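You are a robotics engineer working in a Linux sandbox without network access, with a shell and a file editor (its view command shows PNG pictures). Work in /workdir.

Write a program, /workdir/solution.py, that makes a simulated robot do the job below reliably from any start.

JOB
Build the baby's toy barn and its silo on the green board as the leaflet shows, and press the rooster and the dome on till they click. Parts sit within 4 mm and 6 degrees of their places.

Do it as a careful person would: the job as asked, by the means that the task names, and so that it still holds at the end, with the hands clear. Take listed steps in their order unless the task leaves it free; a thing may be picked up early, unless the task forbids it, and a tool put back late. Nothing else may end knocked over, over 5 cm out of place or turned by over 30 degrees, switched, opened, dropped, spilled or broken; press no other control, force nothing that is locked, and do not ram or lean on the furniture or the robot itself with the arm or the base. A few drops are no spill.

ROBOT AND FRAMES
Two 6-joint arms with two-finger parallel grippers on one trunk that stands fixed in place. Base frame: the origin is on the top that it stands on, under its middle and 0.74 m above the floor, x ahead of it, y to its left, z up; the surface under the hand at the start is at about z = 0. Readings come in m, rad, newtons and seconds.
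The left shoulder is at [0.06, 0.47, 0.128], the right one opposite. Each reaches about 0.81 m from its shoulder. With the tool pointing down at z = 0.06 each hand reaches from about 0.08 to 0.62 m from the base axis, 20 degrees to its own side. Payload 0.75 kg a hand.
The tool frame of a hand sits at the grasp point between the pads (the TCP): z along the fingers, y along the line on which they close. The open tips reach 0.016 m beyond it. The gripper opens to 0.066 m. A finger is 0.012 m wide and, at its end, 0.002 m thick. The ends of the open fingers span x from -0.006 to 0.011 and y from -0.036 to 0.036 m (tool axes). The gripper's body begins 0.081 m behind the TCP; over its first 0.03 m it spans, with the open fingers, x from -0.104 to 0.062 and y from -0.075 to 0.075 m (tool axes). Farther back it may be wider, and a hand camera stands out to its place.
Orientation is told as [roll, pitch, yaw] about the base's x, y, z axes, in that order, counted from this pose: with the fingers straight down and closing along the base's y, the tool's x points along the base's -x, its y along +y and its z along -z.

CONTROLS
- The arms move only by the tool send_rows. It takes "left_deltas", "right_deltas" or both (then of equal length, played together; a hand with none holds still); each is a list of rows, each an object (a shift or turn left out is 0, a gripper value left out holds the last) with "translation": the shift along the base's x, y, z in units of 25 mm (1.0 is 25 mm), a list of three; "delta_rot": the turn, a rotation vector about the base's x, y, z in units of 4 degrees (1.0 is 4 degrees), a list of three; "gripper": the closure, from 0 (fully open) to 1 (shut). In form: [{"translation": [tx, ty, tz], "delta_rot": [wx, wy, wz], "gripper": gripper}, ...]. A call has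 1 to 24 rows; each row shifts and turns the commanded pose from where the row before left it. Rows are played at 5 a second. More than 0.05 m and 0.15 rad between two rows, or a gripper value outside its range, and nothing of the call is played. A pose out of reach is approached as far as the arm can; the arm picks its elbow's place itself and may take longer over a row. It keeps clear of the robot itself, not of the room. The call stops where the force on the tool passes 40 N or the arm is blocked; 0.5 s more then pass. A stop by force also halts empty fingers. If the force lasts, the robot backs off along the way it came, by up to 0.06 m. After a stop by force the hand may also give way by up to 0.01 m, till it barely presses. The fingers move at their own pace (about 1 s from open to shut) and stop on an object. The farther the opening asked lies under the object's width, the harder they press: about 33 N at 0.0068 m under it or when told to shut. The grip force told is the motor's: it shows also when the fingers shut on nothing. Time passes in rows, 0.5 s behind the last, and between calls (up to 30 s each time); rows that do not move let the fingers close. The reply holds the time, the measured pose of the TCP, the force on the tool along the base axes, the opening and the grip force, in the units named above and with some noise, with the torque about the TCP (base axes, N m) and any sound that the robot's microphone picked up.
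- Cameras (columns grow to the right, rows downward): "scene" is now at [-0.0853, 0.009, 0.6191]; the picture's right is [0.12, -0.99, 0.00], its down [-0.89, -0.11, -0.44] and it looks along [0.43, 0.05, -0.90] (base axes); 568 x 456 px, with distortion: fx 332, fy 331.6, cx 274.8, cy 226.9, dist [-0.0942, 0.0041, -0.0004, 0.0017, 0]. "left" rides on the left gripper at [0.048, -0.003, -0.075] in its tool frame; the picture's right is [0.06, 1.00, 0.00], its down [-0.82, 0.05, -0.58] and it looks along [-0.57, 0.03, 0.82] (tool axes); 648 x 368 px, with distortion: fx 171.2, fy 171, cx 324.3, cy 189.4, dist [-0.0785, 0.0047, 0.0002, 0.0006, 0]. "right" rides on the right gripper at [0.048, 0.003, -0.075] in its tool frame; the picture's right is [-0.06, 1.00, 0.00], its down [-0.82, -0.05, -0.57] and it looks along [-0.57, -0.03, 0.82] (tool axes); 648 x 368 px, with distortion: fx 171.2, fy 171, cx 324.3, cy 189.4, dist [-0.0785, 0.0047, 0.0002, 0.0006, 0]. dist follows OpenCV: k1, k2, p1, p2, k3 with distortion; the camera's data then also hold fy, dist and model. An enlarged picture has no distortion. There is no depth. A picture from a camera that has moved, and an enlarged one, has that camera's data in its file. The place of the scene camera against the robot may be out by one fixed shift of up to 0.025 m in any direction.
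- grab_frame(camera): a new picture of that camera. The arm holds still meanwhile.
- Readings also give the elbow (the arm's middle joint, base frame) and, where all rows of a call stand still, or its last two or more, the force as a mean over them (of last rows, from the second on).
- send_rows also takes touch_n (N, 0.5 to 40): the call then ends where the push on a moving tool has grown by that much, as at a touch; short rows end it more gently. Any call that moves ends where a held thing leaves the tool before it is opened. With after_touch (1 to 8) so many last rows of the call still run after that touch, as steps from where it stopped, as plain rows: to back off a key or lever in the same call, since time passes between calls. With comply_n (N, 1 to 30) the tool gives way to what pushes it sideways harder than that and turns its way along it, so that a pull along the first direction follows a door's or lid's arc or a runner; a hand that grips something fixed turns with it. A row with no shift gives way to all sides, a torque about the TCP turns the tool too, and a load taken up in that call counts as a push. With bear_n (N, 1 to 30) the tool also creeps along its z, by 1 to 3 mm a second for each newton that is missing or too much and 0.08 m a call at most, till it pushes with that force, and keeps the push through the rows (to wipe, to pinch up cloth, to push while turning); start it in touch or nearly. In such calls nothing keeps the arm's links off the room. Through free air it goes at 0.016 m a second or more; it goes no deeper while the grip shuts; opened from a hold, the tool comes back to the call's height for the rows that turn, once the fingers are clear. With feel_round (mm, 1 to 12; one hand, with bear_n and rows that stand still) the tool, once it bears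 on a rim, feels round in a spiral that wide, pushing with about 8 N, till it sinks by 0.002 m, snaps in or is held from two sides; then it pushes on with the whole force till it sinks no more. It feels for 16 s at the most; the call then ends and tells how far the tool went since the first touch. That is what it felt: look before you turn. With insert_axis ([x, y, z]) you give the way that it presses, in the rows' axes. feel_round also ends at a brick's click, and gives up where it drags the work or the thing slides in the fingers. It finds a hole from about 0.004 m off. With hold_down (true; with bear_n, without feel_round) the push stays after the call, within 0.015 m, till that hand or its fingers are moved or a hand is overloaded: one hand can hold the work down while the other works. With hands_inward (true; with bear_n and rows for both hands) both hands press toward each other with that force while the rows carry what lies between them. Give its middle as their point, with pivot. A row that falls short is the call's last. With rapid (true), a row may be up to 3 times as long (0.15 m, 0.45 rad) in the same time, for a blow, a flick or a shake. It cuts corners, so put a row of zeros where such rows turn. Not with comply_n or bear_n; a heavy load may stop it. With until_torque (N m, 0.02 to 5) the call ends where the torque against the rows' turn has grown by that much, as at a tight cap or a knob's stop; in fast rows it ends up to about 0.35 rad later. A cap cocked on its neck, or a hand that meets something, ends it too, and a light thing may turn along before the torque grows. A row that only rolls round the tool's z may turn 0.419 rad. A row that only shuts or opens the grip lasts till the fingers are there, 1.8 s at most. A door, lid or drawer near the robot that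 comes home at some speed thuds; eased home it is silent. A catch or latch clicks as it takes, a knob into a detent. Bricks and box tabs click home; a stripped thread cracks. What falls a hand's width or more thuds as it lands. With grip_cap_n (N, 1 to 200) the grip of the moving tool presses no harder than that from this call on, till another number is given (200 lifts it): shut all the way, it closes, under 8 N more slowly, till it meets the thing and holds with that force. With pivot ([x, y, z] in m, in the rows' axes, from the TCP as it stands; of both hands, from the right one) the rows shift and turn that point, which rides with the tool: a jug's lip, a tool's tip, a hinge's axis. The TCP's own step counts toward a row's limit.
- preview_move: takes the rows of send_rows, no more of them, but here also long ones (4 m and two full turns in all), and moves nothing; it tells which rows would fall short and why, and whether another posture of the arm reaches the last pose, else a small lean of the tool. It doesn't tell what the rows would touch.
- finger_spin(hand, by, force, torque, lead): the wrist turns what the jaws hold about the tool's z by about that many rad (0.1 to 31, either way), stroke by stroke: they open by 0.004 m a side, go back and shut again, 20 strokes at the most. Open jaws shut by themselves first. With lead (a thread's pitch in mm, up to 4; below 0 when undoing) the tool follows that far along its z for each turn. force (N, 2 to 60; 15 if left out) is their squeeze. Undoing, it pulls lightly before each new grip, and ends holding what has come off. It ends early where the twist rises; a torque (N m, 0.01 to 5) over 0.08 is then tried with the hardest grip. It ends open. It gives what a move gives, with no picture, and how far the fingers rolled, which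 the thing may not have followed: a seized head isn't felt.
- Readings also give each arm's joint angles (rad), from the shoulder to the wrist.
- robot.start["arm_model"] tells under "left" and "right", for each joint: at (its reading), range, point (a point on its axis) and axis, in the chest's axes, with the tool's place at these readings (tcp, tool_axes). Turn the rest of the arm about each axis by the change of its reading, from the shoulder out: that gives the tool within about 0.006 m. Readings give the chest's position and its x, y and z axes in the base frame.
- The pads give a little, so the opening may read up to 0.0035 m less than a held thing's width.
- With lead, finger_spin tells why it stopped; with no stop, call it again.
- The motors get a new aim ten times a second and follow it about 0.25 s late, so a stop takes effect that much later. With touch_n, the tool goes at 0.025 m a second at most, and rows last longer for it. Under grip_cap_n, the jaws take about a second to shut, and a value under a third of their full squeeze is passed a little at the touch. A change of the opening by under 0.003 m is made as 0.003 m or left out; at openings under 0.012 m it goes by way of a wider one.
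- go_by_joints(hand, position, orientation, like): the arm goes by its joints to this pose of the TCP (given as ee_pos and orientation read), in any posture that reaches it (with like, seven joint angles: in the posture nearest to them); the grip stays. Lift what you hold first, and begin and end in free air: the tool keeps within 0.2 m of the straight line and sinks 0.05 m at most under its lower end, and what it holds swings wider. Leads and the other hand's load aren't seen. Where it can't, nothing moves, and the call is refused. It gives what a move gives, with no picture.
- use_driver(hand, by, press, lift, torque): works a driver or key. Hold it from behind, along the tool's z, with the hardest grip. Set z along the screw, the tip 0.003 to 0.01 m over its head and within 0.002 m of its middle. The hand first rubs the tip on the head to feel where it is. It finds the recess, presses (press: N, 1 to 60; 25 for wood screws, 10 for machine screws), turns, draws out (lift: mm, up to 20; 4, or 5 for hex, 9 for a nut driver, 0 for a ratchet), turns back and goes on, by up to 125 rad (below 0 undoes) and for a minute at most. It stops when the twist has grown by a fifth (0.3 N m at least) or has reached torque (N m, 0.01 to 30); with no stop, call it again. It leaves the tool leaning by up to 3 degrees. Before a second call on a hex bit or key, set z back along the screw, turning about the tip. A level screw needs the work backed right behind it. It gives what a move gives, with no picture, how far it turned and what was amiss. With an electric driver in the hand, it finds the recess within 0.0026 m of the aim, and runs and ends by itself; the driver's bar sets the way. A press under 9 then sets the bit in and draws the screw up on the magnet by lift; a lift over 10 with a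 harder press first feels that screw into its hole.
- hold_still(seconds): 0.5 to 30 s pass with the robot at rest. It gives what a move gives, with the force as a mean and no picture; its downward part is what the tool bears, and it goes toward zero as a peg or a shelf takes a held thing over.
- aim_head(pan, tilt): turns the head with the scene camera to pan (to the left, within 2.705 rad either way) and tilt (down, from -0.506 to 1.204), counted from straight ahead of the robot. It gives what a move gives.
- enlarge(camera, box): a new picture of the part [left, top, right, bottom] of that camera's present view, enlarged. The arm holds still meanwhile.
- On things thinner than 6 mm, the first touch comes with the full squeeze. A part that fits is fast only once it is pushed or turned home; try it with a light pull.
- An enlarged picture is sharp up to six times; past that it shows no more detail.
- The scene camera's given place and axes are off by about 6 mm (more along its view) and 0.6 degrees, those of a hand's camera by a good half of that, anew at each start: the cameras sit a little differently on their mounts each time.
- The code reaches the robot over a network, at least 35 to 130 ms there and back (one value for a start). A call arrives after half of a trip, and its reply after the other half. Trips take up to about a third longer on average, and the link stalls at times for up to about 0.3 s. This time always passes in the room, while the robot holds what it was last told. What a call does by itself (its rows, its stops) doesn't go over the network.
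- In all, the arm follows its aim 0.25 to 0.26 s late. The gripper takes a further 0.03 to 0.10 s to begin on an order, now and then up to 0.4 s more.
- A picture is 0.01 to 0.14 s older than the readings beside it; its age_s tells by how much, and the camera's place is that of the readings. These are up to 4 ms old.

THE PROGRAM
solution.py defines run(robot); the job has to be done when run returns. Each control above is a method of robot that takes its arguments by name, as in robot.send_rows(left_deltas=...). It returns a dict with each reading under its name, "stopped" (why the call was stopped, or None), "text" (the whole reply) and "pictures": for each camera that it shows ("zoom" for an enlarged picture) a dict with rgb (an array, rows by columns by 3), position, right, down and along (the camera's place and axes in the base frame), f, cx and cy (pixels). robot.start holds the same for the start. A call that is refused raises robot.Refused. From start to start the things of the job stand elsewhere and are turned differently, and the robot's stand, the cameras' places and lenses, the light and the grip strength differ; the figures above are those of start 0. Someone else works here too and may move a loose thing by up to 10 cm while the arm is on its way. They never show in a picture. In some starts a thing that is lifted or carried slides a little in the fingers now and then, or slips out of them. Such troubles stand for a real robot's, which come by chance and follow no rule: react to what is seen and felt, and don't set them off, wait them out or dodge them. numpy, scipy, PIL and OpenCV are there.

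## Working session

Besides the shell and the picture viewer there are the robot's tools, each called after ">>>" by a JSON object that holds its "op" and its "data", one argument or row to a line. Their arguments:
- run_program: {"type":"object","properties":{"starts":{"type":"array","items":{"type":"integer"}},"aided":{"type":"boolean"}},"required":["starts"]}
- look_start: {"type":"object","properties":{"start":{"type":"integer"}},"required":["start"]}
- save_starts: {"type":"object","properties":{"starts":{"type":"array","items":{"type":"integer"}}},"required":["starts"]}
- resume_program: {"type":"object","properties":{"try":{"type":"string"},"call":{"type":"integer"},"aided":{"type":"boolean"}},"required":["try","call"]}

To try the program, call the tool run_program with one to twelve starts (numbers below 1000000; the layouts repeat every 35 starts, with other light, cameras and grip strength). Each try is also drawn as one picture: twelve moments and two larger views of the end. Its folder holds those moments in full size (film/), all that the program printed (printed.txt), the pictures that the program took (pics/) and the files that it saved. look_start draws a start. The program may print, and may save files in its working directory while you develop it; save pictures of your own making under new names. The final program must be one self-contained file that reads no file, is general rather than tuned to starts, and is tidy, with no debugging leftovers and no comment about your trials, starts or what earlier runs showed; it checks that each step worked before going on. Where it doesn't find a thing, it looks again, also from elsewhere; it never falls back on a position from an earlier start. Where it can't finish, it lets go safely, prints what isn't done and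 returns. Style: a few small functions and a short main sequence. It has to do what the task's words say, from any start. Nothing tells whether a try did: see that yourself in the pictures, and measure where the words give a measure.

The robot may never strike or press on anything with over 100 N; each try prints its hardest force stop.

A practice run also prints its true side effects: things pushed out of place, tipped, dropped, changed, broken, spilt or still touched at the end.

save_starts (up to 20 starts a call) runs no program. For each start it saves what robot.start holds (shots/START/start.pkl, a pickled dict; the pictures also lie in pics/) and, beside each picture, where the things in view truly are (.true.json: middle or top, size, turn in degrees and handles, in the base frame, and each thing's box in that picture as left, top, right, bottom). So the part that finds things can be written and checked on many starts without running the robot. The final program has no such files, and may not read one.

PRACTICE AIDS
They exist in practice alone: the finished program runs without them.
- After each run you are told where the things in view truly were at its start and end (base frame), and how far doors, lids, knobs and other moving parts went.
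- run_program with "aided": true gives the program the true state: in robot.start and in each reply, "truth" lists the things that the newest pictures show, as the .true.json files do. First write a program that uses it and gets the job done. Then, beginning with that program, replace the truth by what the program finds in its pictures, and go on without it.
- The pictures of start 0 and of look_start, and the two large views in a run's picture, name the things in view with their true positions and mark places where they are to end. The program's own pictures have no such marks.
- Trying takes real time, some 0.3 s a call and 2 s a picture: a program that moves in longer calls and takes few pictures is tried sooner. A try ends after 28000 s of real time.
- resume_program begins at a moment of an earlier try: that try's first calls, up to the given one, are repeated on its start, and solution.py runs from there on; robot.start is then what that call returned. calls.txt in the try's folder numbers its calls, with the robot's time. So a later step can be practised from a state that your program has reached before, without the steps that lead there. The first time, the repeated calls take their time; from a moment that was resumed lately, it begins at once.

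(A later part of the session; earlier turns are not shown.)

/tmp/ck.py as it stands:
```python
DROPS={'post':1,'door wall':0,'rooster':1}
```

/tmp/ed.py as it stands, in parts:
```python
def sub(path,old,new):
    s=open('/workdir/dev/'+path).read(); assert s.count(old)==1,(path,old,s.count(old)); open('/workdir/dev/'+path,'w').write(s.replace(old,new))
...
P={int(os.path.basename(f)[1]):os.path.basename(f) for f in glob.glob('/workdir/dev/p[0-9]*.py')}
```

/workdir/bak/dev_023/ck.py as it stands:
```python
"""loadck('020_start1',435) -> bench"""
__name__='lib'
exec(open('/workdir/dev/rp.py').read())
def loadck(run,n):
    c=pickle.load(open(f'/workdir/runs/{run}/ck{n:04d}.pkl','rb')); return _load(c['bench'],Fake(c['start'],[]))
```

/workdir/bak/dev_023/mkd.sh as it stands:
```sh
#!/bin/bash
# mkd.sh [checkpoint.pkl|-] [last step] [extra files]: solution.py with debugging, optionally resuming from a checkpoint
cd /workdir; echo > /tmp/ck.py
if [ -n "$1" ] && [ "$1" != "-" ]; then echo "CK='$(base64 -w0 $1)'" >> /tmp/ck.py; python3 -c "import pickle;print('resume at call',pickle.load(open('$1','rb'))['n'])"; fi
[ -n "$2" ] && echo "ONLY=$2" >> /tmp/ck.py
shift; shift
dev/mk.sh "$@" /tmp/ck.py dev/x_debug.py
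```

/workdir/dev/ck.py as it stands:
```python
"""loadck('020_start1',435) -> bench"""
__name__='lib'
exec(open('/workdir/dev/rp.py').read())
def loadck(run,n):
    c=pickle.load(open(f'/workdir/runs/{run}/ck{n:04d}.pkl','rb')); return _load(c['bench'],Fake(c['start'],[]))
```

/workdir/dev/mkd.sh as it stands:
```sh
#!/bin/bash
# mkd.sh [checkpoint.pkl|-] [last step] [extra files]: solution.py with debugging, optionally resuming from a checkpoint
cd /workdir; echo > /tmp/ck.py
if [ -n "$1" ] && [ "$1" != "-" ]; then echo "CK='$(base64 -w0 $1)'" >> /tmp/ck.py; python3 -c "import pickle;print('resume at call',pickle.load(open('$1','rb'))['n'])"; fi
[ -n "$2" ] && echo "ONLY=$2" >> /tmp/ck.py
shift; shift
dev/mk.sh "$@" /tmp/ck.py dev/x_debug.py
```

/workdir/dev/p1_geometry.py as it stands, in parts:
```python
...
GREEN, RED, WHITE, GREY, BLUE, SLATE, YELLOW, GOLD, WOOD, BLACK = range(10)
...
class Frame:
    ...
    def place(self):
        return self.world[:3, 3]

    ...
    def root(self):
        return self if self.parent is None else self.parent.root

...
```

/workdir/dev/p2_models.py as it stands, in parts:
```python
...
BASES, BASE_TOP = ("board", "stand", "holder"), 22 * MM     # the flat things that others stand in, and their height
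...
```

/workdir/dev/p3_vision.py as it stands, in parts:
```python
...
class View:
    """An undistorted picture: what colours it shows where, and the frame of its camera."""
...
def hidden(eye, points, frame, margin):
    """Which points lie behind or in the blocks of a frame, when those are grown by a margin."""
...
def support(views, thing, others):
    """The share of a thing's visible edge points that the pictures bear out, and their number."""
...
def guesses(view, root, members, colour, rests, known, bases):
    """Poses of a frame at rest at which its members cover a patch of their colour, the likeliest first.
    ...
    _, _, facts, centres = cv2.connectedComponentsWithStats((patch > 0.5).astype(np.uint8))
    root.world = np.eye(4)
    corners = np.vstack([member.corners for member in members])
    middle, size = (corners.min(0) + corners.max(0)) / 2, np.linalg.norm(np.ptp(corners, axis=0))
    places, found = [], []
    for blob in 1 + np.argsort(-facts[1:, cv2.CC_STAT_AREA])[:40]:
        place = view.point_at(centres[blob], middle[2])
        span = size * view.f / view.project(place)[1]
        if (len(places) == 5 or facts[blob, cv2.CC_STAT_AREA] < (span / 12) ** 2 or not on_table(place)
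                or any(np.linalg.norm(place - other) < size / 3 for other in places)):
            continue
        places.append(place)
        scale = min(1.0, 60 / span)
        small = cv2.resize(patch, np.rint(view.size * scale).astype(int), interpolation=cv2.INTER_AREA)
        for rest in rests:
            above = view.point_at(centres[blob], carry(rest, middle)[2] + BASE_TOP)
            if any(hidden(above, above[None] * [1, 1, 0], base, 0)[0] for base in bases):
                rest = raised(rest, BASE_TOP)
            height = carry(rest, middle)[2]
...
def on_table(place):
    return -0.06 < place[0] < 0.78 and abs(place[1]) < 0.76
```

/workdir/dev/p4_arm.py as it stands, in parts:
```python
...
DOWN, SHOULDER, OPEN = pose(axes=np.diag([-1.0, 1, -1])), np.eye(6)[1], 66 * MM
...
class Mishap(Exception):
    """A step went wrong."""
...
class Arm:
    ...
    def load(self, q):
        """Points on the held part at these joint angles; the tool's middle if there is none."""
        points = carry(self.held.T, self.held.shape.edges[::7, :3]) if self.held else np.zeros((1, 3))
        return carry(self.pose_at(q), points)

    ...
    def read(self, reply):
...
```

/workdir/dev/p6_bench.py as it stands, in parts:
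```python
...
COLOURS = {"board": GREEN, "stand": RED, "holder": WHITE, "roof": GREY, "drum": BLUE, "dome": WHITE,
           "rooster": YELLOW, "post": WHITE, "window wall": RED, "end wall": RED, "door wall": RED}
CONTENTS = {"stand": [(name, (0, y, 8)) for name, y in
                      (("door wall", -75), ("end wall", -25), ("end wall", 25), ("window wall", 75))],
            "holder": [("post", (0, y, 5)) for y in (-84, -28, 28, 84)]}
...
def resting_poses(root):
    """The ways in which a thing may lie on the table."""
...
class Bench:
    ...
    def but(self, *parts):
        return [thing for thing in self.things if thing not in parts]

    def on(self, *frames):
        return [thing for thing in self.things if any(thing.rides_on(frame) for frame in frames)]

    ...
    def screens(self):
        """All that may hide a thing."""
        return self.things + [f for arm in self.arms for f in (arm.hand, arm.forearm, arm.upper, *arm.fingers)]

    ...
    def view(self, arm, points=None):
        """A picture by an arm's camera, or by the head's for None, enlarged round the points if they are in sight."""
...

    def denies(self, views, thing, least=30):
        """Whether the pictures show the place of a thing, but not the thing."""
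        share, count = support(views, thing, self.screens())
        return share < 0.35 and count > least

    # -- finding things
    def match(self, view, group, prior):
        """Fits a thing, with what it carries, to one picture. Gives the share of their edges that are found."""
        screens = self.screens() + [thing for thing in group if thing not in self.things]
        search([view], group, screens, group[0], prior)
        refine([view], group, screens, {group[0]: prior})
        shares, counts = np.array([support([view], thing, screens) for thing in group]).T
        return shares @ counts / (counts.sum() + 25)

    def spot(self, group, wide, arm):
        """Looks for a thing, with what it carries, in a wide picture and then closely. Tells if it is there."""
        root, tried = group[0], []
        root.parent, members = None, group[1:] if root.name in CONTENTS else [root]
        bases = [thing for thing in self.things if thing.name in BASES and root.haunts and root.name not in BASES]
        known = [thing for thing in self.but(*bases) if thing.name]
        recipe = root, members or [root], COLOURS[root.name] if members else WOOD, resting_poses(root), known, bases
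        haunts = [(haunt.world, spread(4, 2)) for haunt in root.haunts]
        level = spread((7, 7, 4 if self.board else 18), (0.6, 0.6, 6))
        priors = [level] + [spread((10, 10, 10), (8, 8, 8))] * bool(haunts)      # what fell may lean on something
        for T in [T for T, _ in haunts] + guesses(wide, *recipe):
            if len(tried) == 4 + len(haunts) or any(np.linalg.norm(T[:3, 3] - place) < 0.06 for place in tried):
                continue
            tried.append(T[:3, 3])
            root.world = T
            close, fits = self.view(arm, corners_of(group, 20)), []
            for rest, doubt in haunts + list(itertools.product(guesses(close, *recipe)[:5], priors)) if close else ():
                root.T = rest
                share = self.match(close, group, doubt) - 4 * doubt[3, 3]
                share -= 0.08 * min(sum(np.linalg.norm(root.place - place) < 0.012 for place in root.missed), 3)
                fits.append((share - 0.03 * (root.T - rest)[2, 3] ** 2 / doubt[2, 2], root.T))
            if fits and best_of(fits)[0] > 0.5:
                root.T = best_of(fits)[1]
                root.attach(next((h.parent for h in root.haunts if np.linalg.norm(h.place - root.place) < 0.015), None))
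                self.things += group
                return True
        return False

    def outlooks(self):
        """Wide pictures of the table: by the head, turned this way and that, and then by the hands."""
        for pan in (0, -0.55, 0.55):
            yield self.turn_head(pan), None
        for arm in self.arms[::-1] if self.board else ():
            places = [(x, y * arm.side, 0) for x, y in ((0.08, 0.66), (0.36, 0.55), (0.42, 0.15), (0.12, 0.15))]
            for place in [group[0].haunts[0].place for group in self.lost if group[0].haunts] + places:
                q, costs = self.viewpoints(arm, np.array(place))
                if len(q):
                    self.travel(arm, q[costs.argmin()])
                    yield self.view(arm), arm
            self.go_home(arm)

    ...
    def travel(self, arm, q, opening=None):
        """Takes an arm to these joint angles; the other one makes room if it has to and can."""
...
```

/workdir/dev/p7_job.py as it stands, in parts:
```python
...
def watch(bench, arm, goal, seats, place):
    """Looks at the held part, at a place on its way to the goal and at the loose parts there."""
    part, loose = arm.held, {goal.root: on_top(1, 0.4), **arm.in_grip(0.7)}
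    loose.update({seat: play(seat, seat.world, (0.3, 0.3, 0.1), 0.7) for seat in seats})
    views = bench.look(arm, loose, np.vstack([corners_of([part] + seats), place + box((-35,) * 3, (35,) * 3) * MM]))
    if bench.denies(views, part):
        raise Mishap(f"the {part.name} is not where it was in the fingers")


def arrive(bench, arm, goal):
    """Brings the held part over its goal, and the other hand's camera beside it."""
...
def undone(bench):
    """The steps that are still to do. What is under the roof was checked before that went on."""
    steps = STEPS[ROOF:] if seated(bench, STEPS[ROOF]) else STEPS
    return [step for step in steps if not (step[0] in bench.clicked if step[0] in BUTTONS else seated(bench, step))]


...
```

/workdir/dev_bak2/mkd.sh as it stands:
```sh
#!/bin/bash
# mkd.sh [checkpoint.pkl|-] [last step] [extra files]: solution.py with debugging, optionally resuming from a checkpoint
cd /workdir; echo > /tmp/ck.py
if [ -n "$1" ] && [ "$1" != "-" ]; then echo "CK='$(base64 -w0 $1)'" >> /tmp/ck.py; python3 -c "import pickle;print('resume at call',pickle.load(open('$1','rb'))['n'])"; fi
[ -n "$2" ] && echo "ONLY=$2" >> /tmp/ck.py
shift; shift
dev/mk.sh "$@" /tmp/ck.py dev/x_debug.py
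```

View /workdir/view/a.jpg

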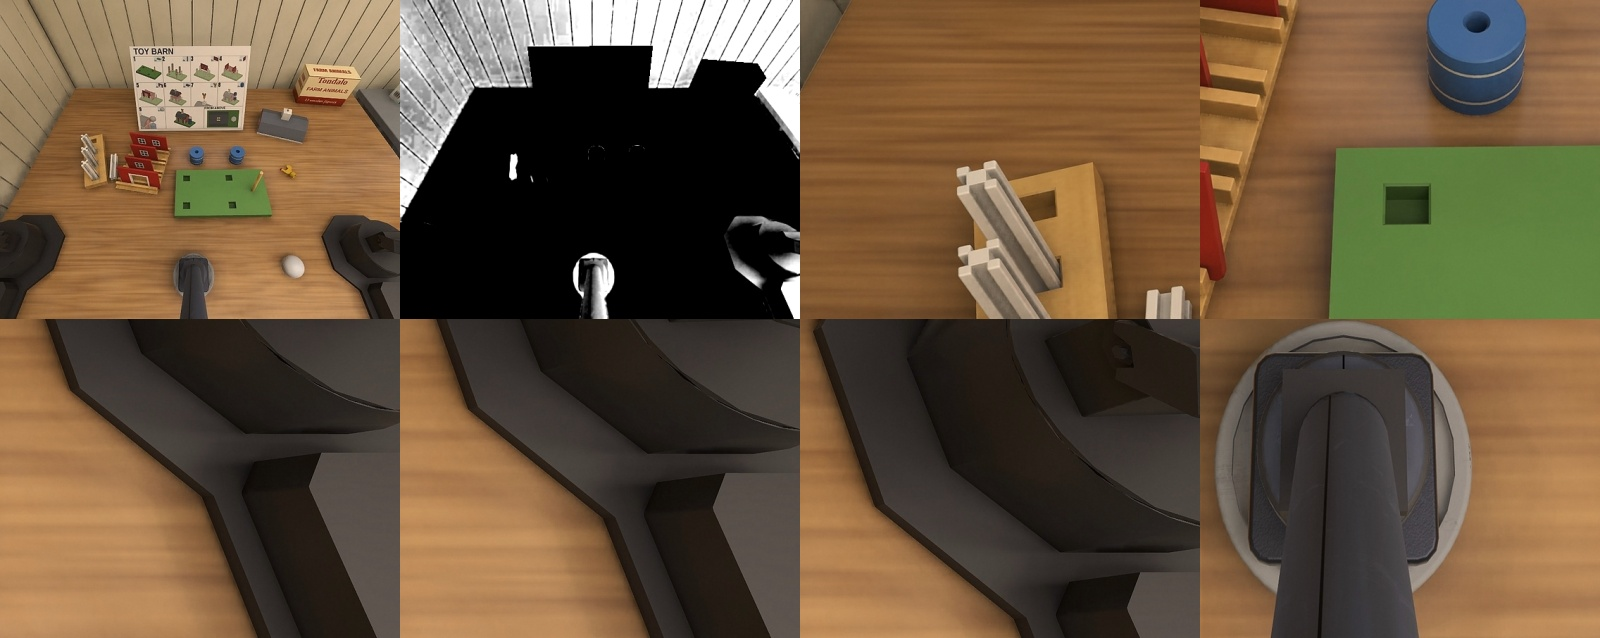

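```bash
cd /workdir && cat /tmp/ed.py; python3 - <<'E'
exec(open('/tmp/ed.py').read())
sub(P[3],"""        if (len(places) == 5 or facts[blob, cv2.CC_STAT_AREA] < (span / 12) ** 2 or not on_table(place)
                or any(np.linalg.norm(place - other) < size / 3 for other in places)):
""","""        if (len(places) == 6 or facts[blob, cv2.CC_STAT_AREA] < (span / 12) ** 2 or not on_table(place)
                or any(np.linalg.norm(place - other) < size / 3 for other in places)
                or any(hidden(view.camera.place, place[None], thing, 0)[0] for thing in known)):
""")
sub(P[6],"""        known = [thing for thing in self.but(*bases) if thing.name]
        recipe = root, members or [root], COLOURS[root.name] if members else WOOD, resting_poses(root), known, bases
""","""        colour, known = COLOURS[root.name] if members else WOOD, self.but(*bases)
        recipe = root, members or [root], colour, resting_poses(root), known, bases
""")
sub(P[6],"""                fits.append((share - 0.03 * (root.T - rest)[2, 3] ** 2 / doubt[2, 2], root.T))
""","""                if not any(like.name == root.name and np.linalg.norm(like.place - root.place) < 0.02 for like in known):
                    fits.append((share - 0.03 * (root.T - rest)[2, 3] ** 2 / doubt[2, 2], root.T))
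""")
sub(P[6],"""    def denies(self, views, thing, least=30):
        \"\"\"Whether the pictures show the place of a thing, but not the thing.\"\"\"
        share, count = support(views, thing, self.screens())
        return share < 0.35 and count > least
""","""    def denies(self, views, thing, least=30, below=0.35):
        \"\"\"Whether the pictures show the place of a thing, but not the thing.\"\"\"
        share, count = support(views, thing, self.screens())
        return share < below and count > least
""")
sub(P[6],"""                    self.travel(arm, q[costs.argmin()])
                    yield""","""                    self.travel(arm, q[costs.argmin()], None if arm.held else OPEN)
                    yield""")
sub(P[7],"""        raise Mishap(f"the {part.name} is not where it was in the fingers")
""","""        raise Mishap(f"the {part.name} is not where it was in the fingers")
    if any(bench.denies(views, seat, 60, 0.2) for seat in seats):
        raise Mishap(f"what the {part.name} goes onto is not there")
""")
sub(P[7],"What is under the roof was checked before that went on.","What is under the roof was checked as it went in.")
E
cat dev/lib.py | head -30
cat > dev/w2.py <<'E'
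# replay every first-search spot of a batch with the present code: is the same thing found from the same wide picture?
exec(open('/workdir/dev/ck.py').read())
import re
for d in sorted(glob.glob(f'/workdir/runs/{sys.argv[1]}*')):
    run=d.split('/')[-1]; out=[]
    lines=[l for l in open(d+'/log.txt') if re.match(r'S\d\d\d',l)]
    final={}
    for l in lines:
        m=re.match(r'(S\d+) c\d+ ([a-z ]+) (True|False) \[([^\]]*)\]',l); final.setdefault(m[2],[]).append((m[1],m[3]=='True',np.array(m[4].split(),float)))
    for name,L in final.items():
        for tag,ok,p in L[:2]:
            if int(tag[1:])>20: continue
            b,pics=load(run,tag); group,arm,cam=b.args; wide=View(pics[0],cam); root=group[0]
            root.parent, members = None, group[1:] if root.name in CONTENTS else [root]
            bases = [t for t in b.things if t.name in BASES and root.haunts and root.name not in BASES]
            G=guesses(wide,root,members,COLOURS[root.name],resting_poses(root),b.but(*bases),bases)
            tried=[]
            for T in G:
                if not any(np.linalg.norm(T[:3,3]-q)<0.06 for q in tried): tried.append(T[:3,3])
            truth=[q for t,o,q in L if o and t>=tag]
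            rank=next((i for i,q in enumerate(tried) if truth and np.linalg.norm(q*1000-truth[0])<60),None)
            out.append(f'{name}:{rank}/{len(tried)}'+('' if ok else '(was False)'))
    print(run,*out,flush=True)
E
python3 dev/w2.py 037 2>&1 | tail -14
```

```text
def sub(path,old,new):
    s=open('/workdir/dev/'+path).read(); assert s.count(old)==1,(path,old,s.count(old)); open('/workdir/dev/'+path,'w').write(s.replace(old,new))
def swap(path,start,end,new):
    s=open('/workdir/dev/'+path).read(); assert s.count(start)==1,(path,start,s.count(start)); a=s.index(start); b=s.index(end,a+1) if end else len(s)
    open('/workdir/dev/'+path,'w').write(s[:a]+new+s[b:])
import glob,os
P={int(os.path.basename(f)[1]):os.path.basename(f) for f in glob.glob('/workdir/dev/p[0-9]*.py')}
import glob,pickle,json,sys,time
for _f in sorted(glob.glob('/workdir/dev/p[0-9]*.py')): exec(compile(open(_f).read(),_f,'exec'))
np.set_printoptions(precision=2,suppress=True,linewidth=200)
sys.path.insert(0,'/workdir/dev')
from mont import mont
def campose(p):
    A=np.c_[p['right'],p['down'],p['along']]; u,_,vt=np.linalg.svd(A); return pose(p['position'],u@vt)
def undist(p,f=None):
    if 'dist' not in p: return p
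    K=np.array([[p['f'],0,p['cx']],[0,p['fy'],p['cy']],[0,0,1]]); K2=K.copy(); K2[1,1]=p['f']
    q=dict(p); q['rgb']=cv2.undistort(p['rgb'],K,np.array(p['dist']),None,K2); del q['dist']; return q
def loadpic(path):
    p=json.load(open(path+'.json')); p['rgb']=cv2.imread(path+'.png')[...,::-1].copy(); return p
def overlay(view,things,others,scale=1.5):
    im=cv2.resize(view.rgb[...,::-1],None,fx=scale,fy=scale,interpolation=cv2.INTER_CUBIC)
    for t in traces_of([view],things,others):
        off,cl=t.offsets(3)
        for p,o,c in zip(t.pixels,off,cl):
            q=((p+0.5)*scale-0.5)*16
            cv2.circle(im,(int(q[0]),int(q[1])),14,(0,255,0) if c>0 and abs(o)<1.2 else (0,255,255) if c>0 else (255,0,255),-1,cv2.LINE_AA,4)
    return im
def st(d): return np.r_[d[:3]/MM,d[3:]/DEG]
def truth_of(start):
    th={}
    for c in ['scene','left','right']:
        for t in json.load(open(f'/workdir/shots/{start%35}/pics/000_{c}.true.json'))['things']: th[(t['name'],tuple(t['centre']))]=t
    return list(th.values())
NAME={'barn board':'board','corner post':'post','post holder':'holder','slotted stand':'stand','barn roof':'roof','rooster vane':'rooster','silo drum':'drum','silo dome':'dome'}
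def true_frames(tr):
    out=[]
037_start112 board:0/4 stand:0/4 holder:0/18 roof:0/22 drum:0/2 drum:0/1 dome:0/3 rooster:0/1 post:0/11
037_start113 board:0/3 stand:0/4 holder:0/13 roof:0/6 drum:1/2 drum:0/1 dome:0/1 rooster:0/1 post:None/4
037_start114 board:0/4 stand:0/4 holder:0/14 roof:0/3 drum:0/2 drum:0/1 dome:0/4 rooster:0/1 post:0/10
037_start115 board:0/4 stand:0/5 holder:0/14 roof:0/9 drum:1/2 drum:0/1 dome:0/3(was False) dome:0/3 rooster:0/1
037_start116 board:0/3 stand:0/4 holder:0/13 roof:0/23 drum:0/2 drum:0/1 dome:0/3 rooster:0/1 post:0/11
037_start117 board:0/3 stand:0/2 holder:0/12(was False) holder:None/0(was False) roof:0/11 drum:0/2 drum:0/1 dome:0/6 rooster:0/2
037_start118 board:0/2 stand:0/4 holder:0/18 roof:0/14 drum:0/2 drum:0/1 dome:0/4 rooster:0/1 post:None/8
037_start119 board:0/2 stand:0/5 holder:0/13 roof:0/15 drum:0/2 drum:0/1 dome:0/6(was False) dome:0/6 rooster:0/1
037_start120 board:0/3 stand:0/4 holder:0/19(was False) holder:None/0(was False) roof:0/13 drum:0/2 drum:0/1 dome:0/6 rooster:0/1
037_start121 board:0/3 stand:0/3 holder:0/9(was False) holder:None/0(was False) roof:0/5 drum:0/2 drum:0/1 dome:0/5 rooster:0/1
037_start122 board:0/3 stand:0/4 holder:0/16 roof:0/13 drum:0/2 drum:0/1 dome:0/4 rooster:0/1 post:None/8(was False)
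037_start123 board:0/3 stand:0/4 holder:0/14 roof:0/19 drum:0/2 drum:0/1 dome:0/4 rooster:0/1 post:0/12
```

```bash
cd /workdir && cat > /tmp/t.py <<'E'
exec(open('/workdir/dev/ck.py').read())
for run,tag in (('037_start113','S020'),('037_start122','S020')):
    b,pics=load(run,tag); group,arm,cam=b.args; wide=View(pics[0],cam); root=group[0]; root.parent=None
    bases = [t for t in b.things if t.name in BASES]
    print([ (T[:3,3]*1000).round() for T in guesses(wide,root,[root],COLOURS[root.name],resting_poses(root),b.but(*bases),bases)[:3]])
E
python3 /tmp/t.py; awk 'length>120 && !/note\(/ {print FILENAME": "FNR}' dev/p[0-9]*.py; dev/mkd.sh - 99
```

```text
[array([280., 273.,  10.]), array([280., 282.,  10.]), array([280., 264.,  10.])]
[array([421., 387.,  32.]), array([418., 390.,  32.]), array([409., 288.,  32.])]
2183 solution.py
```

>>> {"op": "run_program", "data": {
  "starts": [124,125,126,127,128,129,130,131,132,133,134,135],
  "aided": true
}}

```text
start 124: the program ran to its end; ended at 963 s after 769 calls; force stops 0; side effects: none; picture: runs/038_start124/film.png
truly, at the start (base frame, m): barn board middle [0.24, 0.164, 0.065], turned -165.0 degrees; window wall middle [0.454, 0.381, 0.05], turned -89.0 degrees; end wall middle [0.404, 0.38, 0.05], turned -89.0 degrees; end wall middle [0.354, 0.379, 0.05], turned -89.0 degrees; door wall middle [0.304, 0.378, 0.05], turned -89.0 degrees; corner post middle [0.299, 0.532, 0.055], turned -80.0 degrees; corner post middle [0.354, 0.542, 0.055], turned -80.0 degrees; corner post middle [0.409, 0.552, 0.055], turned -80.0 degrees; corner post middle [0.464, 0.562, 0.055], turned -80.0 degrees; barn roof middle [0.413, -0.111, 0.049], turned -13.0 degrees; silo drum middle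 [0.23, -0.109, 0.024], turned -6.0 degrees; silo drum middle [0.392, -0.422, 0.024], turned 49.0 degrees; rooster vane middle [0.081, -0.273, 0.006], turned -8.0 degrees; silo dome middle [0.564, -0.133, 0.017], turned -175.0 degrees; slotted stand middle [0.379, 0.379, 0.011], turned -89.0 degrees; post holder middle [0.381, 0.547, 0.01], turned -80.0 degrees
truly, at the end (base frame, m): barn board middle [0.24, 0.164, 0.065], turned -165.0 degrees; window wall middle [0.292, 0.129, 0.064], turned -165.0 degrees; end wall middle [0.347, 0.193, 0.064], turned 105.0 degrees; end wall middle [0.211, 0.156, 0.064], turned -75.0 degrees; door wall middle [0.267, 0.221, 0.064], turned -165.0 degrees; corner post middle [0.199, 0.203, 0.058], turned 15.0 degrees; corner post middle [0.223, 0.11, 0.058], turned 105.0 degrees; corner post middle [0.334, 0.239, 0.058], turned 15.0 degrees; corner post middle [0.359, 0.146, 0.058], turned 15.0 degrees; barn roof middle [0.279, 0.175, 0.149], turned 15.0 degrees; silo drum middle [0.143, 0.139, 0.046], turned 9.0 degrees; silo drum middle [0.143, 0.139, 0.094], turned 35.0 degrees; rooster vane middle [0.282, 0.176, 0.214], turned -165.0 degrees; silo dome middle [0.143, 0.138, 0.135], turned -95.0 degrees; post holder middle [0.378, 0.546, 0.01], turned -80.0 degrees; slotted stand middle [0.375, 0.38, 0.011], turned -89.0 degrees
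Done: the barn and its silo stand, and the rooster and the dome have clicked.

start 125: the program ran to its end; ended at 907 s after 708 calls; force stops 0; side effects: none; picture: runs/038_start125/film.png
truly, at the start (base frame, m): barn board middle [0.223, 0.0, 0.065], turned -13.0 degrees; window wall middle [0.401, 0.254, 0.05], turned -91.0 degrees; end wall middle [0.351, 0.254, 0.05], turned -91.0 degrees; end wall middle [0.301, 0.255, 0.05], turned -91.0 degrees; door wall middle [0.251, 0.255, 0.05], turned -91.0 degrees; corner post middle [0.264, 0.445, 0.055], turned -95.0 degrees; corner post middle [0.32, 0.44, 0.055], turned -95.0 degrees; corner post middle [0.375, 0.435, 0.055], turned -95.0 degrees; corner post middle [0.431, 0.43, 0.055], turned -95.0 degrees; barn roof middle [0.386, -0.236, 0.049], turned -93.0 degrees; silo drum middle [0.232, -0.213, 0.024], turned 106.0 degrees; silo drum middle [0.172, -0.324, 0.024], turned -135.0 degrees; rooster vane middle [0.313, -0.517, 0.006], turned 118.0 degrees; silo dome middle [0.3, -0.374, 0.017], turned 179.0 degrees; slotted stand middle [0.326, 0.254, 0.011], turned -91.0 degrees; barn leaflet middle [0.602, -0.021, 0.133], turned -86.0 degrees
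truly, at the end (base frame, m): barn board middle [0.223, 0.0, 0.065], turned -13.0 degrees; window wall middle [0.195, 0.056, 0.064], turned -13.0 degrees; end wall middle [0.117, 0.025, 0.064], turned -103.0 degrees; end wall middle [0.253, -0.007, 0.064], turned 77.0 degrees; door wall middle [0.174, -0.038, 0.064], turned -13.0 degrees; corner post middle [0.242, -0.054, 0.058], turned -13.0 degrees; corner post middle [0.263, 0.04, 0.058], turned -12.0 degrees; corner post middle [0.105, -0.023, 0.058], turned -103.0 degrees; corner post middle [0.127, 0.071, 0.058], turned 77.0 degrees; barn roof middle [0.185, 0.008, 0.149], turned 167.0 degrees; silo drum middle [0.321, -0.023, 0.046], turned -130.0 degrees; silo drum middle [0.321, -0.022, 0.094], turned 172.0 degrees; rooster vane middle [0.183, 0.009, 0.214], turned -13.0 degrees; silo dome middle [0.321, -0.023, 0.135], turned 145.0 degrees; post holder middle [0.341, 0.438, 0.01], turned -95.0 degrees; slotted stand middle [0.322, 0.255, 0.011], turned -90.0 degrees
Done: the barn and its silo stand, and the rooster and the dome have clicked.

start 126: the program ran to its end; ended at 1012 s after 754 calls; force stops 0; side effects: none; picture: runs/038_start126/film.png
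truly, at the start (base frame, m): barn board middle [0.231, 0.023, 0.065], turned -78.0 degrees; window wall middle [0.423, 0.271, 0.05], turned -91.0 degrees; end wall middle [0.373, 0.271, 0.05], turned -91.0 degrees; end wall middle [0.323, 0.272, 0.05], turned -91.0 degrees; door wall middle [0.273, 0.272, 0.05], turned -91.0 degrees; corner post middle [0.26, 0.42, 0.055], turned -90.0 degrees; corner post middle [0.316, 0.42, 0.055], turned -90.0 degrees; corner post middle [0.372, 0.42, 0.055], turned -90.0 degrees; corner post middle [0.428, 0.419, 0.055], turned -90.0 degrees; barn roof middle [0.367, -0.299, 0.049], turned -77.0 degrees; silo drum middle [0.43, -0.046, 0.024], turned 61.0 degrees; silo drum middle [0.215, -0.219, 0.024], turned 150.0 degrees; rooster vane middle [0.198, -0.455, 0.006], turned -180.0 degrees; silo dome middle [0.416, -0.496, 0.017], turned 9.0 degrees; slotted stand middle [0.348, 0.272, 0.011], turned -91.0 degrees; post holder middle [0.344, 0.42, 0.01], turned -90.0 degrees
truly, at the end (base frame, m): barn board middle [0.231, 0.023, 0.065], turned -78.0 degrees; window wall middle [0.27, 0.073, 0.064], turned -78.0 degrees; end wall middle [0.21, 0.131, 0.064], turned -168.0 degrees; end wall middle [0.238, -0.006, 0.064], turned -168.0 degrees; door wall middle [0.177, 0.053, 0.064], turned -78.0 degrees; corner post middle [0.285, 0.004, 0.058], turned -168.0 degrees; corner post middle [0.191, -0.016, 0.058], turned -78.0 degrees; corner post middle [0.162, 0.121, 0.058], turned -78.0 degrees; corner post middle [0.256, 0.141, 0.058], turned -78.0 degrees; barn roof middle [0.224, 0.063, 0.149], turned -78.0 degrees; silo drum middle [0.252, -0.075, 0.094], turned 97.0 degrees; silo drum middle [0.252, -0.074, 0.046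], turned -24.0 degrees; rooster vane middle [0.223, 0.066, 0.214], turned -79.0 degrees; silo dome middle [0.252, -0.075, 0.135], turned 12.0 degrees; post holder middle [0.342, 0.42, 0.01], turned -90.0 degrees; slotted stand middle [0.347, 0.272, 0.011], turned -90.0 degrees
Mishap: the roof is not where it was
Done: the barn and its silo stand, and the rooster and the dome have clicked.

start 127: the program ran to its end; ended at 1023 s after 723 calls; force stops 0; side effects: none; picture: runs/038_start127/film.png
truly, at the start (base frame, m): barn board middle [0.244, -0.118, 0.065], turned -160.0 degrees; window wall middle [0.328, 0.108, 0.05], turned -122.0 degrees; end wall middle [0.286, 0.135, 0.05], turned -122.0 degrees; end wall middle [0.243, 0.161, 0.05], turned -122.0 degrees; door wall middle [0.201, 0.187, 0.05], turned -122.0 degrees; corner post middle [0.286, 0.353, 0.055], turned -88.0 degrees; corner post middle [0.342, 0.354, 0.055], turned -88.0 degrees; corner post middle [0.397, 0.356, 0.055], turned -88.0 degrees; corner post middle [0.453, 0.357, 0.055], turned -88.0 degrees; barn roof middle [0.463, -0.391, 0.049], turned -45.0 degrees; silo drum middle [0.392, -0.547, 0.024], turned 102.0 degrees; silo drum middle [0.265, -0.441, 0.024], turned 176.0 degrees; rooster vane middle [0.308, -0.308, 0.006], turned 157.0 degrees; silo dome middle [0.204, -0.56, 0.017], turned -91.0 degrees; slotted stand middle [0.264, 0.148, 0.011], turned -122.0 degrees; barn leaflet middle [0.573, 0.002, 0.133], turned -89.0 degrees
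truly, at the end (base frame, m): barn board middle [0.244, -0.119, 0.065], turned -160.0 degrees; window wall middle [0.298, -0.15, 0.064], turned -160.0 degrees; end wall middle [0.347, -0.08, 0.064], turned -70.0 degrees; end wall middle [0.216, -0.129, 0.064], turned -69.0 degrees; door wall middle [0.265, -0.059, 0.064], turned -160.0 degrees; corner post middle [0.364, -0.126, 0.058], turned 110.0 degrees; corner post middle [0.199, -0.084, 0.058], turned -70.0 degrees; corner post middle [0.331, -0.035, 0.058], turned -160.0 degrees; corner post middle [0.233, -0.174, 0.058], turned 110.0 degrees; barn roof middle [0.281, -0.105, 0.149], turned 20.0 degrees; silo drum middle [0.15, -0.153, 0.094], turned -77.0 degrees; silo drum middle [0.15, -0.153, 0.046], turned 76.0 degrees; rooster vane middle [0.283, -0.104, 0.214], turned -160.0 degrees; silo dome middle [0.15, -0.153, 0.135], turned 57.0 degrees; post holder middle [0.369, 0.355, 0.01], turned -88.0 degrees
Done: the barn and its silo stand, and the rooster and the dome have clicked.

start 128: the program ran to its end; ended at 1359 s after 1045 calls; force stops 0; side effects: none; picture: runs/038_start128/film.png
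truly, at the start (base frame, m): barn board middle [0.231, 0.005, 0.065], turned -104.0 degrees; window wall middle [0.362, 0.275, 0.05], turned -86.0 degrees; end wall middle [0.312, 0.271, 0.05], turned -86.0 degrees; end wall middle [0.262, 0.267, 0.05], turned -86.0 degrees; door wall middle [0.212, 0.264, 0.05], turned -86.0 degrees; corner post middle [0.306, 0.433, 0.055], turned -85.0 degrees; corner post middle [0.362, 0.438, 0.055], turned -85.0 degrees; corner post middle [0.418, 0.442, 0.055], turned -85.0 degrees; corner post middle [0.474, 0.447, 0.055], turned -85.0 degrees; barn roof middle [0.38, -0.273, 0.049], turned -90.0 degrees; silo drum middle [0.256, -0.272, 0.024], turned 170.0 degrees; silo drum middle [0.459, -0.105, 0.024], turned -17.0 degrees; rooster vane middle [0.241, -0.421, 0.006], turned 144.0 degrees; silo dome middle [0.565, -0.303, 0.017], turned 38.0 degrees; slotted stand middle [0.287, 0.269, 0.011], turned -86.0 degrees; barn leaflet middle [0.646, 0.025, 0.133], turned -86.0 degrees
truly, at the end (base frame, m): barn board middle [0.231, 0.005, 0.065], turned -104.0 degrees; window wall middle [0.288, 0.033, 0.064], turned 76.0 degrees; end wall middle [0.258, 0.112, 0.064], turned 166.0 degrees; end wall middle [0.225, -0.025, 0.064], turned 167.0 degrees; door wall middle [0.195, 0.054, 0.064], turned -104.0 degrees; corner post middle [0.178, -0.013, 0.058], turned -104.0 degrees; corner post middle [0.271, -0.036, 0.058], turned -14.0 degrees; corner post middle [0.211, 0.123, 0.058], turned -103.0 degrees; corner post middle [0.304, 0.101, 0.058], turned -104.0 degrees; barn roof middle [0.242, 0.043, 0.149], turned -104.0 degrees; silo drum middle [0.208, -0.092, 0.046], turned 123.0 degrees; silo drum middle [0.208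, -0.092, 0.094], turned -48.0 degrees; rooster vane middle [0.242, 0.045, 0.214], turned -103.0 degrees; silo dome middle [0.208, -0.092, 0.135], turned 174.0 degrees; post holder middle [0.387, 0.44, 0.01], turned -85.0 degrees; slotted stand middle [0.287, 0.269, 0.011], turned -86.0 degrees
Mishap: the left arm was stopped: stopped in row 22 (left hand): the held thing left the tool; the commanded pose is now the measured one
Mishap: the post was not gripped well
Mishap: the post was not gripped well
Mishap: the post was not gripped well
Mishap: the post was not gripped well
Mishap: the post is not where it was
Mishap: the post is not where it was
Mishap: the post was not gripped well
Mishap: the post was not gripped well
Mishap: the post is not where it was
Mishap: the dome is not where it was
Done: the barn and its silo stand, and the rooster and the dome have clicked.

start 129: the program ran to its end; ended at 965 s after 752 calls; force stops 0; side effects: none; picture: runs/038_start129/film.png
truly, at the start (base frame, m): barn board middle [0.26, 0.084, 0.065], turned -98.0 degrees; window wall middle [0.375, 0.383, 0.05], turned -85.0 degrees; end wall middle [0.325, 0.378, 0.05], turned -85.0 degrees; end wall middle [0.275, 0.374, 0.05], turned -85.0 degrees; door wall middle [0.225, 0.369, 0.05], turned -85.0 degrees; corner post middle [0.288, 0.531, 0.055], turned -77.0 degrees; corner post middle [0.342, 0.544, 0.055], turned -77.0 degrees; corner post middle [0.397, 0.557, 0.055], turned -77.0 degrees; corner post middle [0.451, 0.57, 0.055], turned -77.0 degrees; barn roof middle [0.421, -0.183, 0.049], turned -88.0 degrees; silo drum middle [0.416, -0.335, 0.024], turned 66.0 degrees; silo drum middle [0.458, 0.049, 0.024], turned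 157.0 degrees; rooster vane middle [0.171, -0.352, 0.006], turned -170.0 degrees; silo dome middle [0.275, -0.237, 0.017], turned -101.0 degrees; barn leaflet middle [0.635, 0.109, 0.133], turned -86.0 degrees; slotted stand middle [0.3, 0.376, 0.011], turned -85.0 degrees
truly, at the end (base frame, m): barn board middle [0.26, 0.084, 0.065], turned -98.0 degrees; window wall middle [0.314, 0.116, 0.064], turned 82.0 degrees; end wall middle [0.276, 0.192, 0.064], turned -8.0 degrees; end wall middle [0.256, 0.054, 0.064], turned -8.0 degrees; door wall middle [0.219, 0.13, 0.064], turned -98.0 degrees; corner post middle [0.209, 0.061, 0.058], turned 82.0 degrees; corner post middle [0.304, 0.047, 0.058], turned 172.0 degrees; corner post middle [0.229, 0.2, 0.058], turned 82.0 degrees; corner post middle [0.324, 0.186, 0.058], turned 82.0 degrees; barn roof middle [0.267, 0.123, 0.149], turned -98.0 degrees; silo drum middle [0.245, -0.015, 0.094], turned -13.0 degrees; silo drum middle [0.246, -0.015, 0.046], turned -161.0 degrees; rooster vane middle [0.267, 0.125, 0.214], turned -98.0 degrees; silo dome middle [0.246, -0.015, 0.135], turned 0.0 degrees; slotted stand middle [0.3, 0.376, 0.011], turned -85.0 degrees; post holder middle [0.367, 0.55, 0.01], turned -77.0 degrees
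Done: the barn and its silo stand, and the rooster and the dome have clicked.

start 130: the program ran to its end; ended at 1313 s after 982 calls; force stops 0; side effects: none; picture: runs/038_start130/film.png
truly, at the start (base frame, m): barn board middle [0.251, -0.145, 0.065], turned -3.0 degrees; window wall middle [0.336, 0.089, 0.05], turned -78.0 degrees; end wall middle [0.287, 0.079, 0.05], turned -78.0 degrees; end wall middle [0.238, 0.068, 0.05], turned -78.0 degrees; door wall middle [0.189, 0.057, 0.05], turned -78.0 degrees; corner post middle [0.217, 0.305, 0.055], turned -62.0 degrees; corner post middle [0.267, 0.331, 0.055], turned -62.0 degrees; corner post middle [0.316, 0.358, 0.055], turned -62.0 degrees; corner post middle [0.365, 0.384, 0.055], turned -62.0 degrees; barn roof middle [0.386, -0.356, 0.049], turned -96.0 degrees; silo drum middle [0.204, -0.546, 0.024], turned 3.0 degrees; silo drum middle [0.28, -0.561, 0.024], turned 52.0 degrees; rooster vane middle [0.217, -0.37, 0.006], turned 115.0 degrees; silo dome middle [0.481, -0.535, 0.017], turned 155.0 degrees; slotted stand middle [0.263, 0.073, 0.011], turned -78.0 degrees; barn leaflet middle [0.631, -0.149, 0.133], turned -89.0 degrees
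truly, at the end (base frame, m): barn board middle [0.251, -0.145, 0.065], turned -3.0 degrees; window wall middle [0.215, -0.094, 0.064], turned 177.0 degrees; end wall middle [0.282, -0.146, 0.064], turned -93.0 degrees; end wall middle [0.141, -0.139, 0.064], turned -93.0 degrees; door wall middle [0.21, -0.19, 0.064], turned -3.0 degrees; corner post middle [0.28, -0.194, 0.058], turned 87.0 degrees; corner post middle [0.284, -0.098, 0.058], turned -3.0 degrees; corner post middle [0.14, -0.187, 0.058], turned -3.0 degrees; corner post middle [0.144, -0.091, 0.058], turned -3.0 degrees; barn roof middle [0.213, -0.141, 0.149], turned 177.0 degrees; silo drum middle [0.352, -0.149, 0.094], turned 2.0 degrees; silo drum middle [0.352, -0.149, 0.046], turned -36.0 degrees; rooster vane middle [0.211, -0.141, 0.214], turned 0.0 degrees; silo dome middle [0.351, -0.149, 0.135], turned 132.0 degrees; post holder middle [0.291, 0.344, 0.01], turned -62.0 degrees
Mishap: the rooster is not where it was
Mishap: the rooster is not home yet
Mishap: the dome is not home yet
Mishap: the dome is not home yet
Mishap: the dome is not home yet
Mishap: the dome is not home yet
Done: the barn and its silo stand, and the rooster and the dome have clicked.

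start 131: the program ran to its end; ended at 1106 s after 816 calls; force stops 0; side effects: none; picture: runs/038_start131/film.png
truly, at the start (base frame, m): barn board middle [0.335, -0.098, 0.065], turned -117.0 degrees; window wall middle [0.386, 0.155, 0.05], turned -93.0 degrees; end wall middle [0.336, 0.157, 0.05], turned -93.0 degrees; end wall middle [0.286, 0.159, 0.05], turned -93.0 degrees; door wall middle [0.236, 0.162, 0.05], turned -93.0 degrees; corner post middle [0.179, 0.399, 0.055], turned -121.0 degrees; corner post middle [0.227, 0.37, 0.055], turned -121.0 degrees; corner post middle [0.275, 0.341, 0.055], turned -121.0 degrees; corner post middle [0.323, 0.312, 0.055], turned -121.0 degrees; barn roof middle [0.459, -0.429, 0.049], turned 160.0 degrees; silo drum middle [0.257, -0.421, 0.024], turned 176.0 degrees; silo drum middle [0.1, -0.252, 0.024], turned 157.0 degrees; rooster vane middle [0.14, -0.598, 0.006], turned 18.0 degrees; silo dome middle [0.398, -0.582, 0.017], turned -92.0 degrees; slotted stand middle [0.311, 0.158, 0.011], turned -93.0 degrees; barn leaflet middle [0.637, -0.017, 0.133], turned -99.0 degrees
truly, at the end (base frame, m): barn board middle [0.335, -0.098, 0.065], turned -117.0 degrees; window wall middle [0.396, -0.083, 0.064], turned -117.0 degrees; end wall middle [0.384, 0.0, 0.064], turned -27.0 degrees; end wall middle [0.321, -0.124, 0.064], turned 153.0 degrees; door wall middle [0.31, -0.04, 0.064], turned -117.0 degrees; corner post middle [0.364, -0.146, 0.058], turned -27.0 degrees; corner post middle [0.278, -0.103, 0.058], turned -27.0 degrees; corner post middle [0.342, 0.022, 0.058], turned -26.0 degrees; corner post middle [0.428, -0.021, 0.058], turned 63.0 degrees; barn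 roof middle [0.352, -0.061, 0.149], turned -117.0 degrees; silo drum middle [0.29, -0.187, 0.094], turned -3.0 degrees; silo drum middle [0.29, -0.187, 0.046], turned 63.0 degrees; rooster vane middle [0.353, -0.059, 0.214], turned -117.0 degrees; silo dome middle [0.289, -0.187, 0.135], turned 153.0 degrees; post holder middle [0.248, 0.357, 0.01], turned -121.0 degrees
Mishap: the roof is not where it was
Done: the barn and its silo stand, and the rooster and the dome have clicked.

start 132: the program ran to its end; ended at 1066 s after 759 calls; force stops 0; side effects: none; picture: runs/038_start132/film.png
truly, at the start (base frame, m): barn board middle [0.234, 0.115, 0.065], turned -75.0 degrees; window wall middle [0.444, 0.379, 0.05], turned -91.0 degrees; end wall middle [0.394, 0.38, 0.05], turned -91.0 degrees; end wall middle [0.344, 0.38, 0.05], turned -91.0 degrees; door wall middle [0.294, 0.381, 0.05], turned -91.0 degrees; corner post middle [0.335, 0.51, 0.055], turned -87.0 degrees; corner post middle [0.391, 0.514, 0.055], turned -87.0 degrees; corner post middle [0.447, 0.517, 0.055], turned -87.0 degrees; corner post middle [0.503, 0.52, 0.055], turned -87.0 degrees; barn roof middle [0.37, -0.188, 0.049], turned -83.0 degrees; silo drum middle [0.454, 0.037, 0.024], turned -137.0 degrees; silo drum middle [0.06, -0.304, 0.024], turned 59.0 degrees; rooster vane middle [0.221, -0.363, 0.006], turned 76.0 degrees; silo dome middle [0.408, -0.36, 0.017], turned -81.0 degrees; slotted stand middle [0.369, 0.38, 0.011], turned -91.0 degrees; barn leaflet middle [0.648, 0.083, 0.133], turned -91.0 degrees
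truly, at the end (base frame, m): barn board middle [0.234, 0.115, 0.065], turned -75.0 degrees; window wall middle [0.27, 0.166, 0.064], turned 105.0 degrees; end wall middle [0.205, 0.221, 0.064], turned 15.0 degrees; end wall middle [0.242, 0.086, 0.064], turned 16.0 degrees; door wall middle [0.177, 0.14, 0.064], turned 105.0 degrees; corner post middle [0.252, 0.234, 0.058], turned 15.0 degrees; corner post middle [0.289, 0.098, 0.058], turned 15.0 degrees; corner post middle [0.196, 0.073, 0.058], turned -165.0 degrees; corner post middle [0.159, 0.208, 0.058], turned -75.0 degrees; barn roof middle [0.225, 0.152, 0.149], turned -75.0 degrees; silo drum middle [0.261, 0.019, 0.046], turned -90.0 degrees; silo drum middle [0.26, 0.019, 0.094], turned -92.0 degrees; rooster vane middle [0.224, 0.154, 0.214], turned -75.0 degrees; silo dome middle [0.26, 0.018, 0.135], turned -119.0 degrees; slotted stand middle [0.364, 0.381, 0.011], turned -91.0 degrees; post holder middle [0.414, 0.516, 0.01], turned -87.0 degrees
Done: the barn and its silo stand, and the rooster and the dome have clicked.

start 133: the program ran to its end; ended at 1093 s after 846 calls; force stops 0; side effects: none; picture: runs/038_start133/film.png
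truly, at the start (base frame, m): barn board middle [0.296, -0.035, 0.065], turned -89.0 degrees; window wall middle [0.295, 0.246, 0.05], turned -85.0 degrees; end wall middle [0.245, 0.241, 0.05], turned -85.0 degrees; end wall middle [0.195, 0.237, 0.05], turned -85.0 degrees; door wall middle [0.145, 0.233, 0.05], turned -85.0 degrees; corner post middle [0.263, 0.475, 0.055], turned -107.0 degrees; corner post middle [0.317, 0.459, 0.055], turned -107.0 degrees; corner post middle [0.37, 0.443, 0.055], turned -107.0 degrees; corner post middle [0.424, 0.427, 0.055], turned -107.0 degrees; barn roof middle [0.536, -0.274, 0.049], turned -97.0 degrees; silo drum middle [0.196, -0.257, 0.024], turned 152.0 degrees; silo drum middle [0.406, -0.399, 0.024], turned 22.0 degrees; rooster vane middle [0.106, -0.056, 0.006], turned 65.0 degrees; silo dome middle [0.064, -0.288, 0.017], turned 112.0 degrees; slotted stand middle [0.22, 0.239, 0.011], turned -85.0 degrees; barn leaflet middle [0.575, 0.129, 0.133], turned -82.0 degrees
truly, at the end (base frame, m): barn board middle [0.296, -0.035, 0.065], turned -89.0 degrees; window wall middle [0.344, 0.005, 0.064], turned -89.0 degrees; end wall middle [0.294, 0.075, 0.064], turned 1.0 degrees; end wall middle [0.297, -0.065, 0.064], turned -179.0 degrees; door wall middle [0.247, 0.003, 0.064], turned -89.0 degrees; corner post middle [0.345, -0.064, 0.058], turned 91.0 degrees; corner post middle [0.249, -0.066, 0.058], turned 1.0 degrees; corner post middle [0.246, 0.074, 0.058], turned 91.0 degrees; corner post middle [0.342, 0.076, 0.058], turned 91.0 degrees; barn roof middle [0.296, 0.004, 0.149], turned -89.0 degrees; silo drum middle [0.298, -0.135, 0.046], turned 144.0 degrees; silo drum middle [0.298, -0.135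, 0.094], turned -50.0 degrees; rooster vane middle [0.296, 0.007, 0.214], turned -88.0 degrees; silo dome middle [0.298, -0.135, 0.135], turned -76.0 degrees; post holder middle [0.34, 0.452, 0.01], turned -107.0 degrees; slotted stand middle [0.218, 0.24, 0.011], turned -85.0 degrees
Mishap: the left arm was stopped: stopped in row 6 (left hand): the held thing left the tool; the commanded pose is now the measured one
Done: the barn and its silo stand, and the rooster and the dome have clicked.

start 134: the program ran to its end; ended at 931 s after 711 calls; force stops 0; side effects: none; picture: runs/038_start134/film.png
truly, at the start (base frame, m): barn board middle [0.237, -0.014, 0.065], turned -90.0 degrees; window wall middle [0.386, 0.237, 0.05], turned -85.0 degrees; end wall middle [0.336, 0.233, 0.05], turned -85.0 degrees; end wall middle [0.286, 0.229, 0.05], turned -85.0 degrees; door wall middle [0.237, 0.225, 0.05], turned -85.0 degrees; corner post middle [0.271, 0.364, 0.055], turned -84.0 degrees; corner post middle [0.327, 0.37, 0.055], turned -84.0 degrees; corner post middle [0.383, 0.376, 0.055], turned -84.0 degrees; corner post middle [0.438, 0.382, 0.055], turned -84.0 degrees; barn roof middle [0.39, -0.315, 0.049], turned -90.0 degrees; silo drum middle [0.138, -0.219, 0.024], turned -143.0 degrees; silo drum middle [0.393, -0.061, 0.024], turned -56.0 degrees; rooster vane middle [0.53, -0.243, 0.006], turned 92.0 degrees; silo dome middle [0.193, -0.324, 0.017], turned -96.0 degrees; slotted stand middle [0.311, 0.231, 0.011], turned -85.0 degrees; barn leaflet middle [0.595, 0.049, 0.133], turned -91.0 degrees
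truly, at the end (base frame, m): barn board middle [0.237, -0.014, 0.065], turned -90.0 degrees; window wall middle [0.286, 0.025, 0.064], turned 90.0 degrees; end wall middle [0.237, 0.095, 0.064], turned 180.0 degrees; end wall middle [0.238, -0.045, 0.064], turned 0.0 degrees; door wall middle [0.189, 0.026, 0.064], turned -90.0 degrees; corner post middle [0.19, -0.045, 0.058], turned 90.0 degrees; corner post middle [0.286, -0.045, 0.058], turned 0.0 degrees; corner post middle [0.189, 0.096, 0.058], turned 90.0 degrees; corner post middle [0.285, 0.096, 0.058], turned 90.0 degrees; barn roof middle [0.238, 0.025, 0.149], turned 90.0 degrees; silo drum middle [0.238, -0.114, 0.094], turned 48.0 degrees; silo drum middle [0.238, -0.114, 0.046], turned -44.0 degrees; rooster vane middle [0.238, 0.028, 0.214], turned -90.0 degrees; silo dome middle [0.238, -0.114, 0.135], turned 135.0 degrees; post holder middle [0.353, 0.373, 0.01], turned -84.0 degrees; slotted stand middle [0.311, 0.231, 0.011], turned -86.0 degrees
Done: the barn and its silo stand, and the rooster and the dome have clicked.

start 135: the program ran to its end; ended at 1164 s after 845 calls; force stops 0; side effects: none; picture: runs/038_start135/film.png
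truly, at the start (base frame, m): barn board middle [0.362, 0.015, 0.065], turned 82.0 degrees; window wall middle [0.358, 0.27, 0.05], turned -92.0 degrees; end wall middle [0.308, 0.272, 0.05], turned -92.0 degrees; end wall middle [0.258, 0.274, 0.05], turned -92.0 degrees; door wall middle [0.208, 0.275, 0.05], turned -92.0 degrees; corner post middle [0.272, 0.478, 0.055], turned -116.0 degrees; corner post middle [0.322, 0.454, 0.055], turned -116.0 degrees; corner post middle [0.372, 0.429, 0.055], turned -116.0 degrees; corner post middle [0.423, 0.405, 0.055], turned -116.0 degrees; barn roof middle [0.528, -0.305, 0.049], turned 1.0 degrees; silo drum middle [0.091, -0.149, 0.024], turned -94.0 degrees; silo drum middle [0.285, -0.515, 0.024], turned 172.0 degrees; rooster vane middle [0.2, -0.245, 0.006], turned 80.0 degrees; silo dome middle [0.14, -0.36, 0.017], turned 15.0 degrees; slotted stand middle [0.283, 0.273, 0.011], turned -92.0 degrees; post holder middle [0.347, 0.442, 0.01], turned -116.0 degrees
truly, at the end (base frame, m): barn board middle [0.362, 0.015, 0.065], turned 82.0 degrees; window wall middle [0.309, -0.017, 0.064], turned -98.0 degrees; end wall middle [0.345, -0.093, 0.064], turned -9.0 degrees; end wall middle [0.366, 0.045, 0.064], turned 172.0 degrees; door wall middle [0.404, -0.032, 0.064], turned 82.0 degrees; corner post middle [0.298, -0.086, 0.058], turned 172.0 degrees; corner post middle [0.394, -0.101, 0.058], turned 171.0 degrees; corner post middle [0.414, 0.038, 0.058], turned 81.0 degrees; corner post middle [0.319, 0.052, 0.058], turned 81.0 degrees; barn roof middle [0.356, -0.024, 0.149], turned 81.0 degrees; silo drum middle [0.377, 0.114, 0.046], turned -91.0 degrees; silo drum middle [0.377, 0.114, 0.094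], turned 87.0 degrees; rooster vane middle [0.356, -0.026, 0.214], turned 80.0 degrees; silo dome middle [0.377, 0.114, 0.135], turned -133.0 degrees; post holder middle [0.347, 0.442, 0.01], turned -116.0 degrees; slotted stand middle [0.283, 0.273, 0.011], turned -92.0 degrees
Mishap: the left arm was stopped: stopped in row 6 (left hand): the held thing left the tool; the commanded pose is now the measured one
Done: the barn and its silo stand, and the rooster and the dome have clicked.
```

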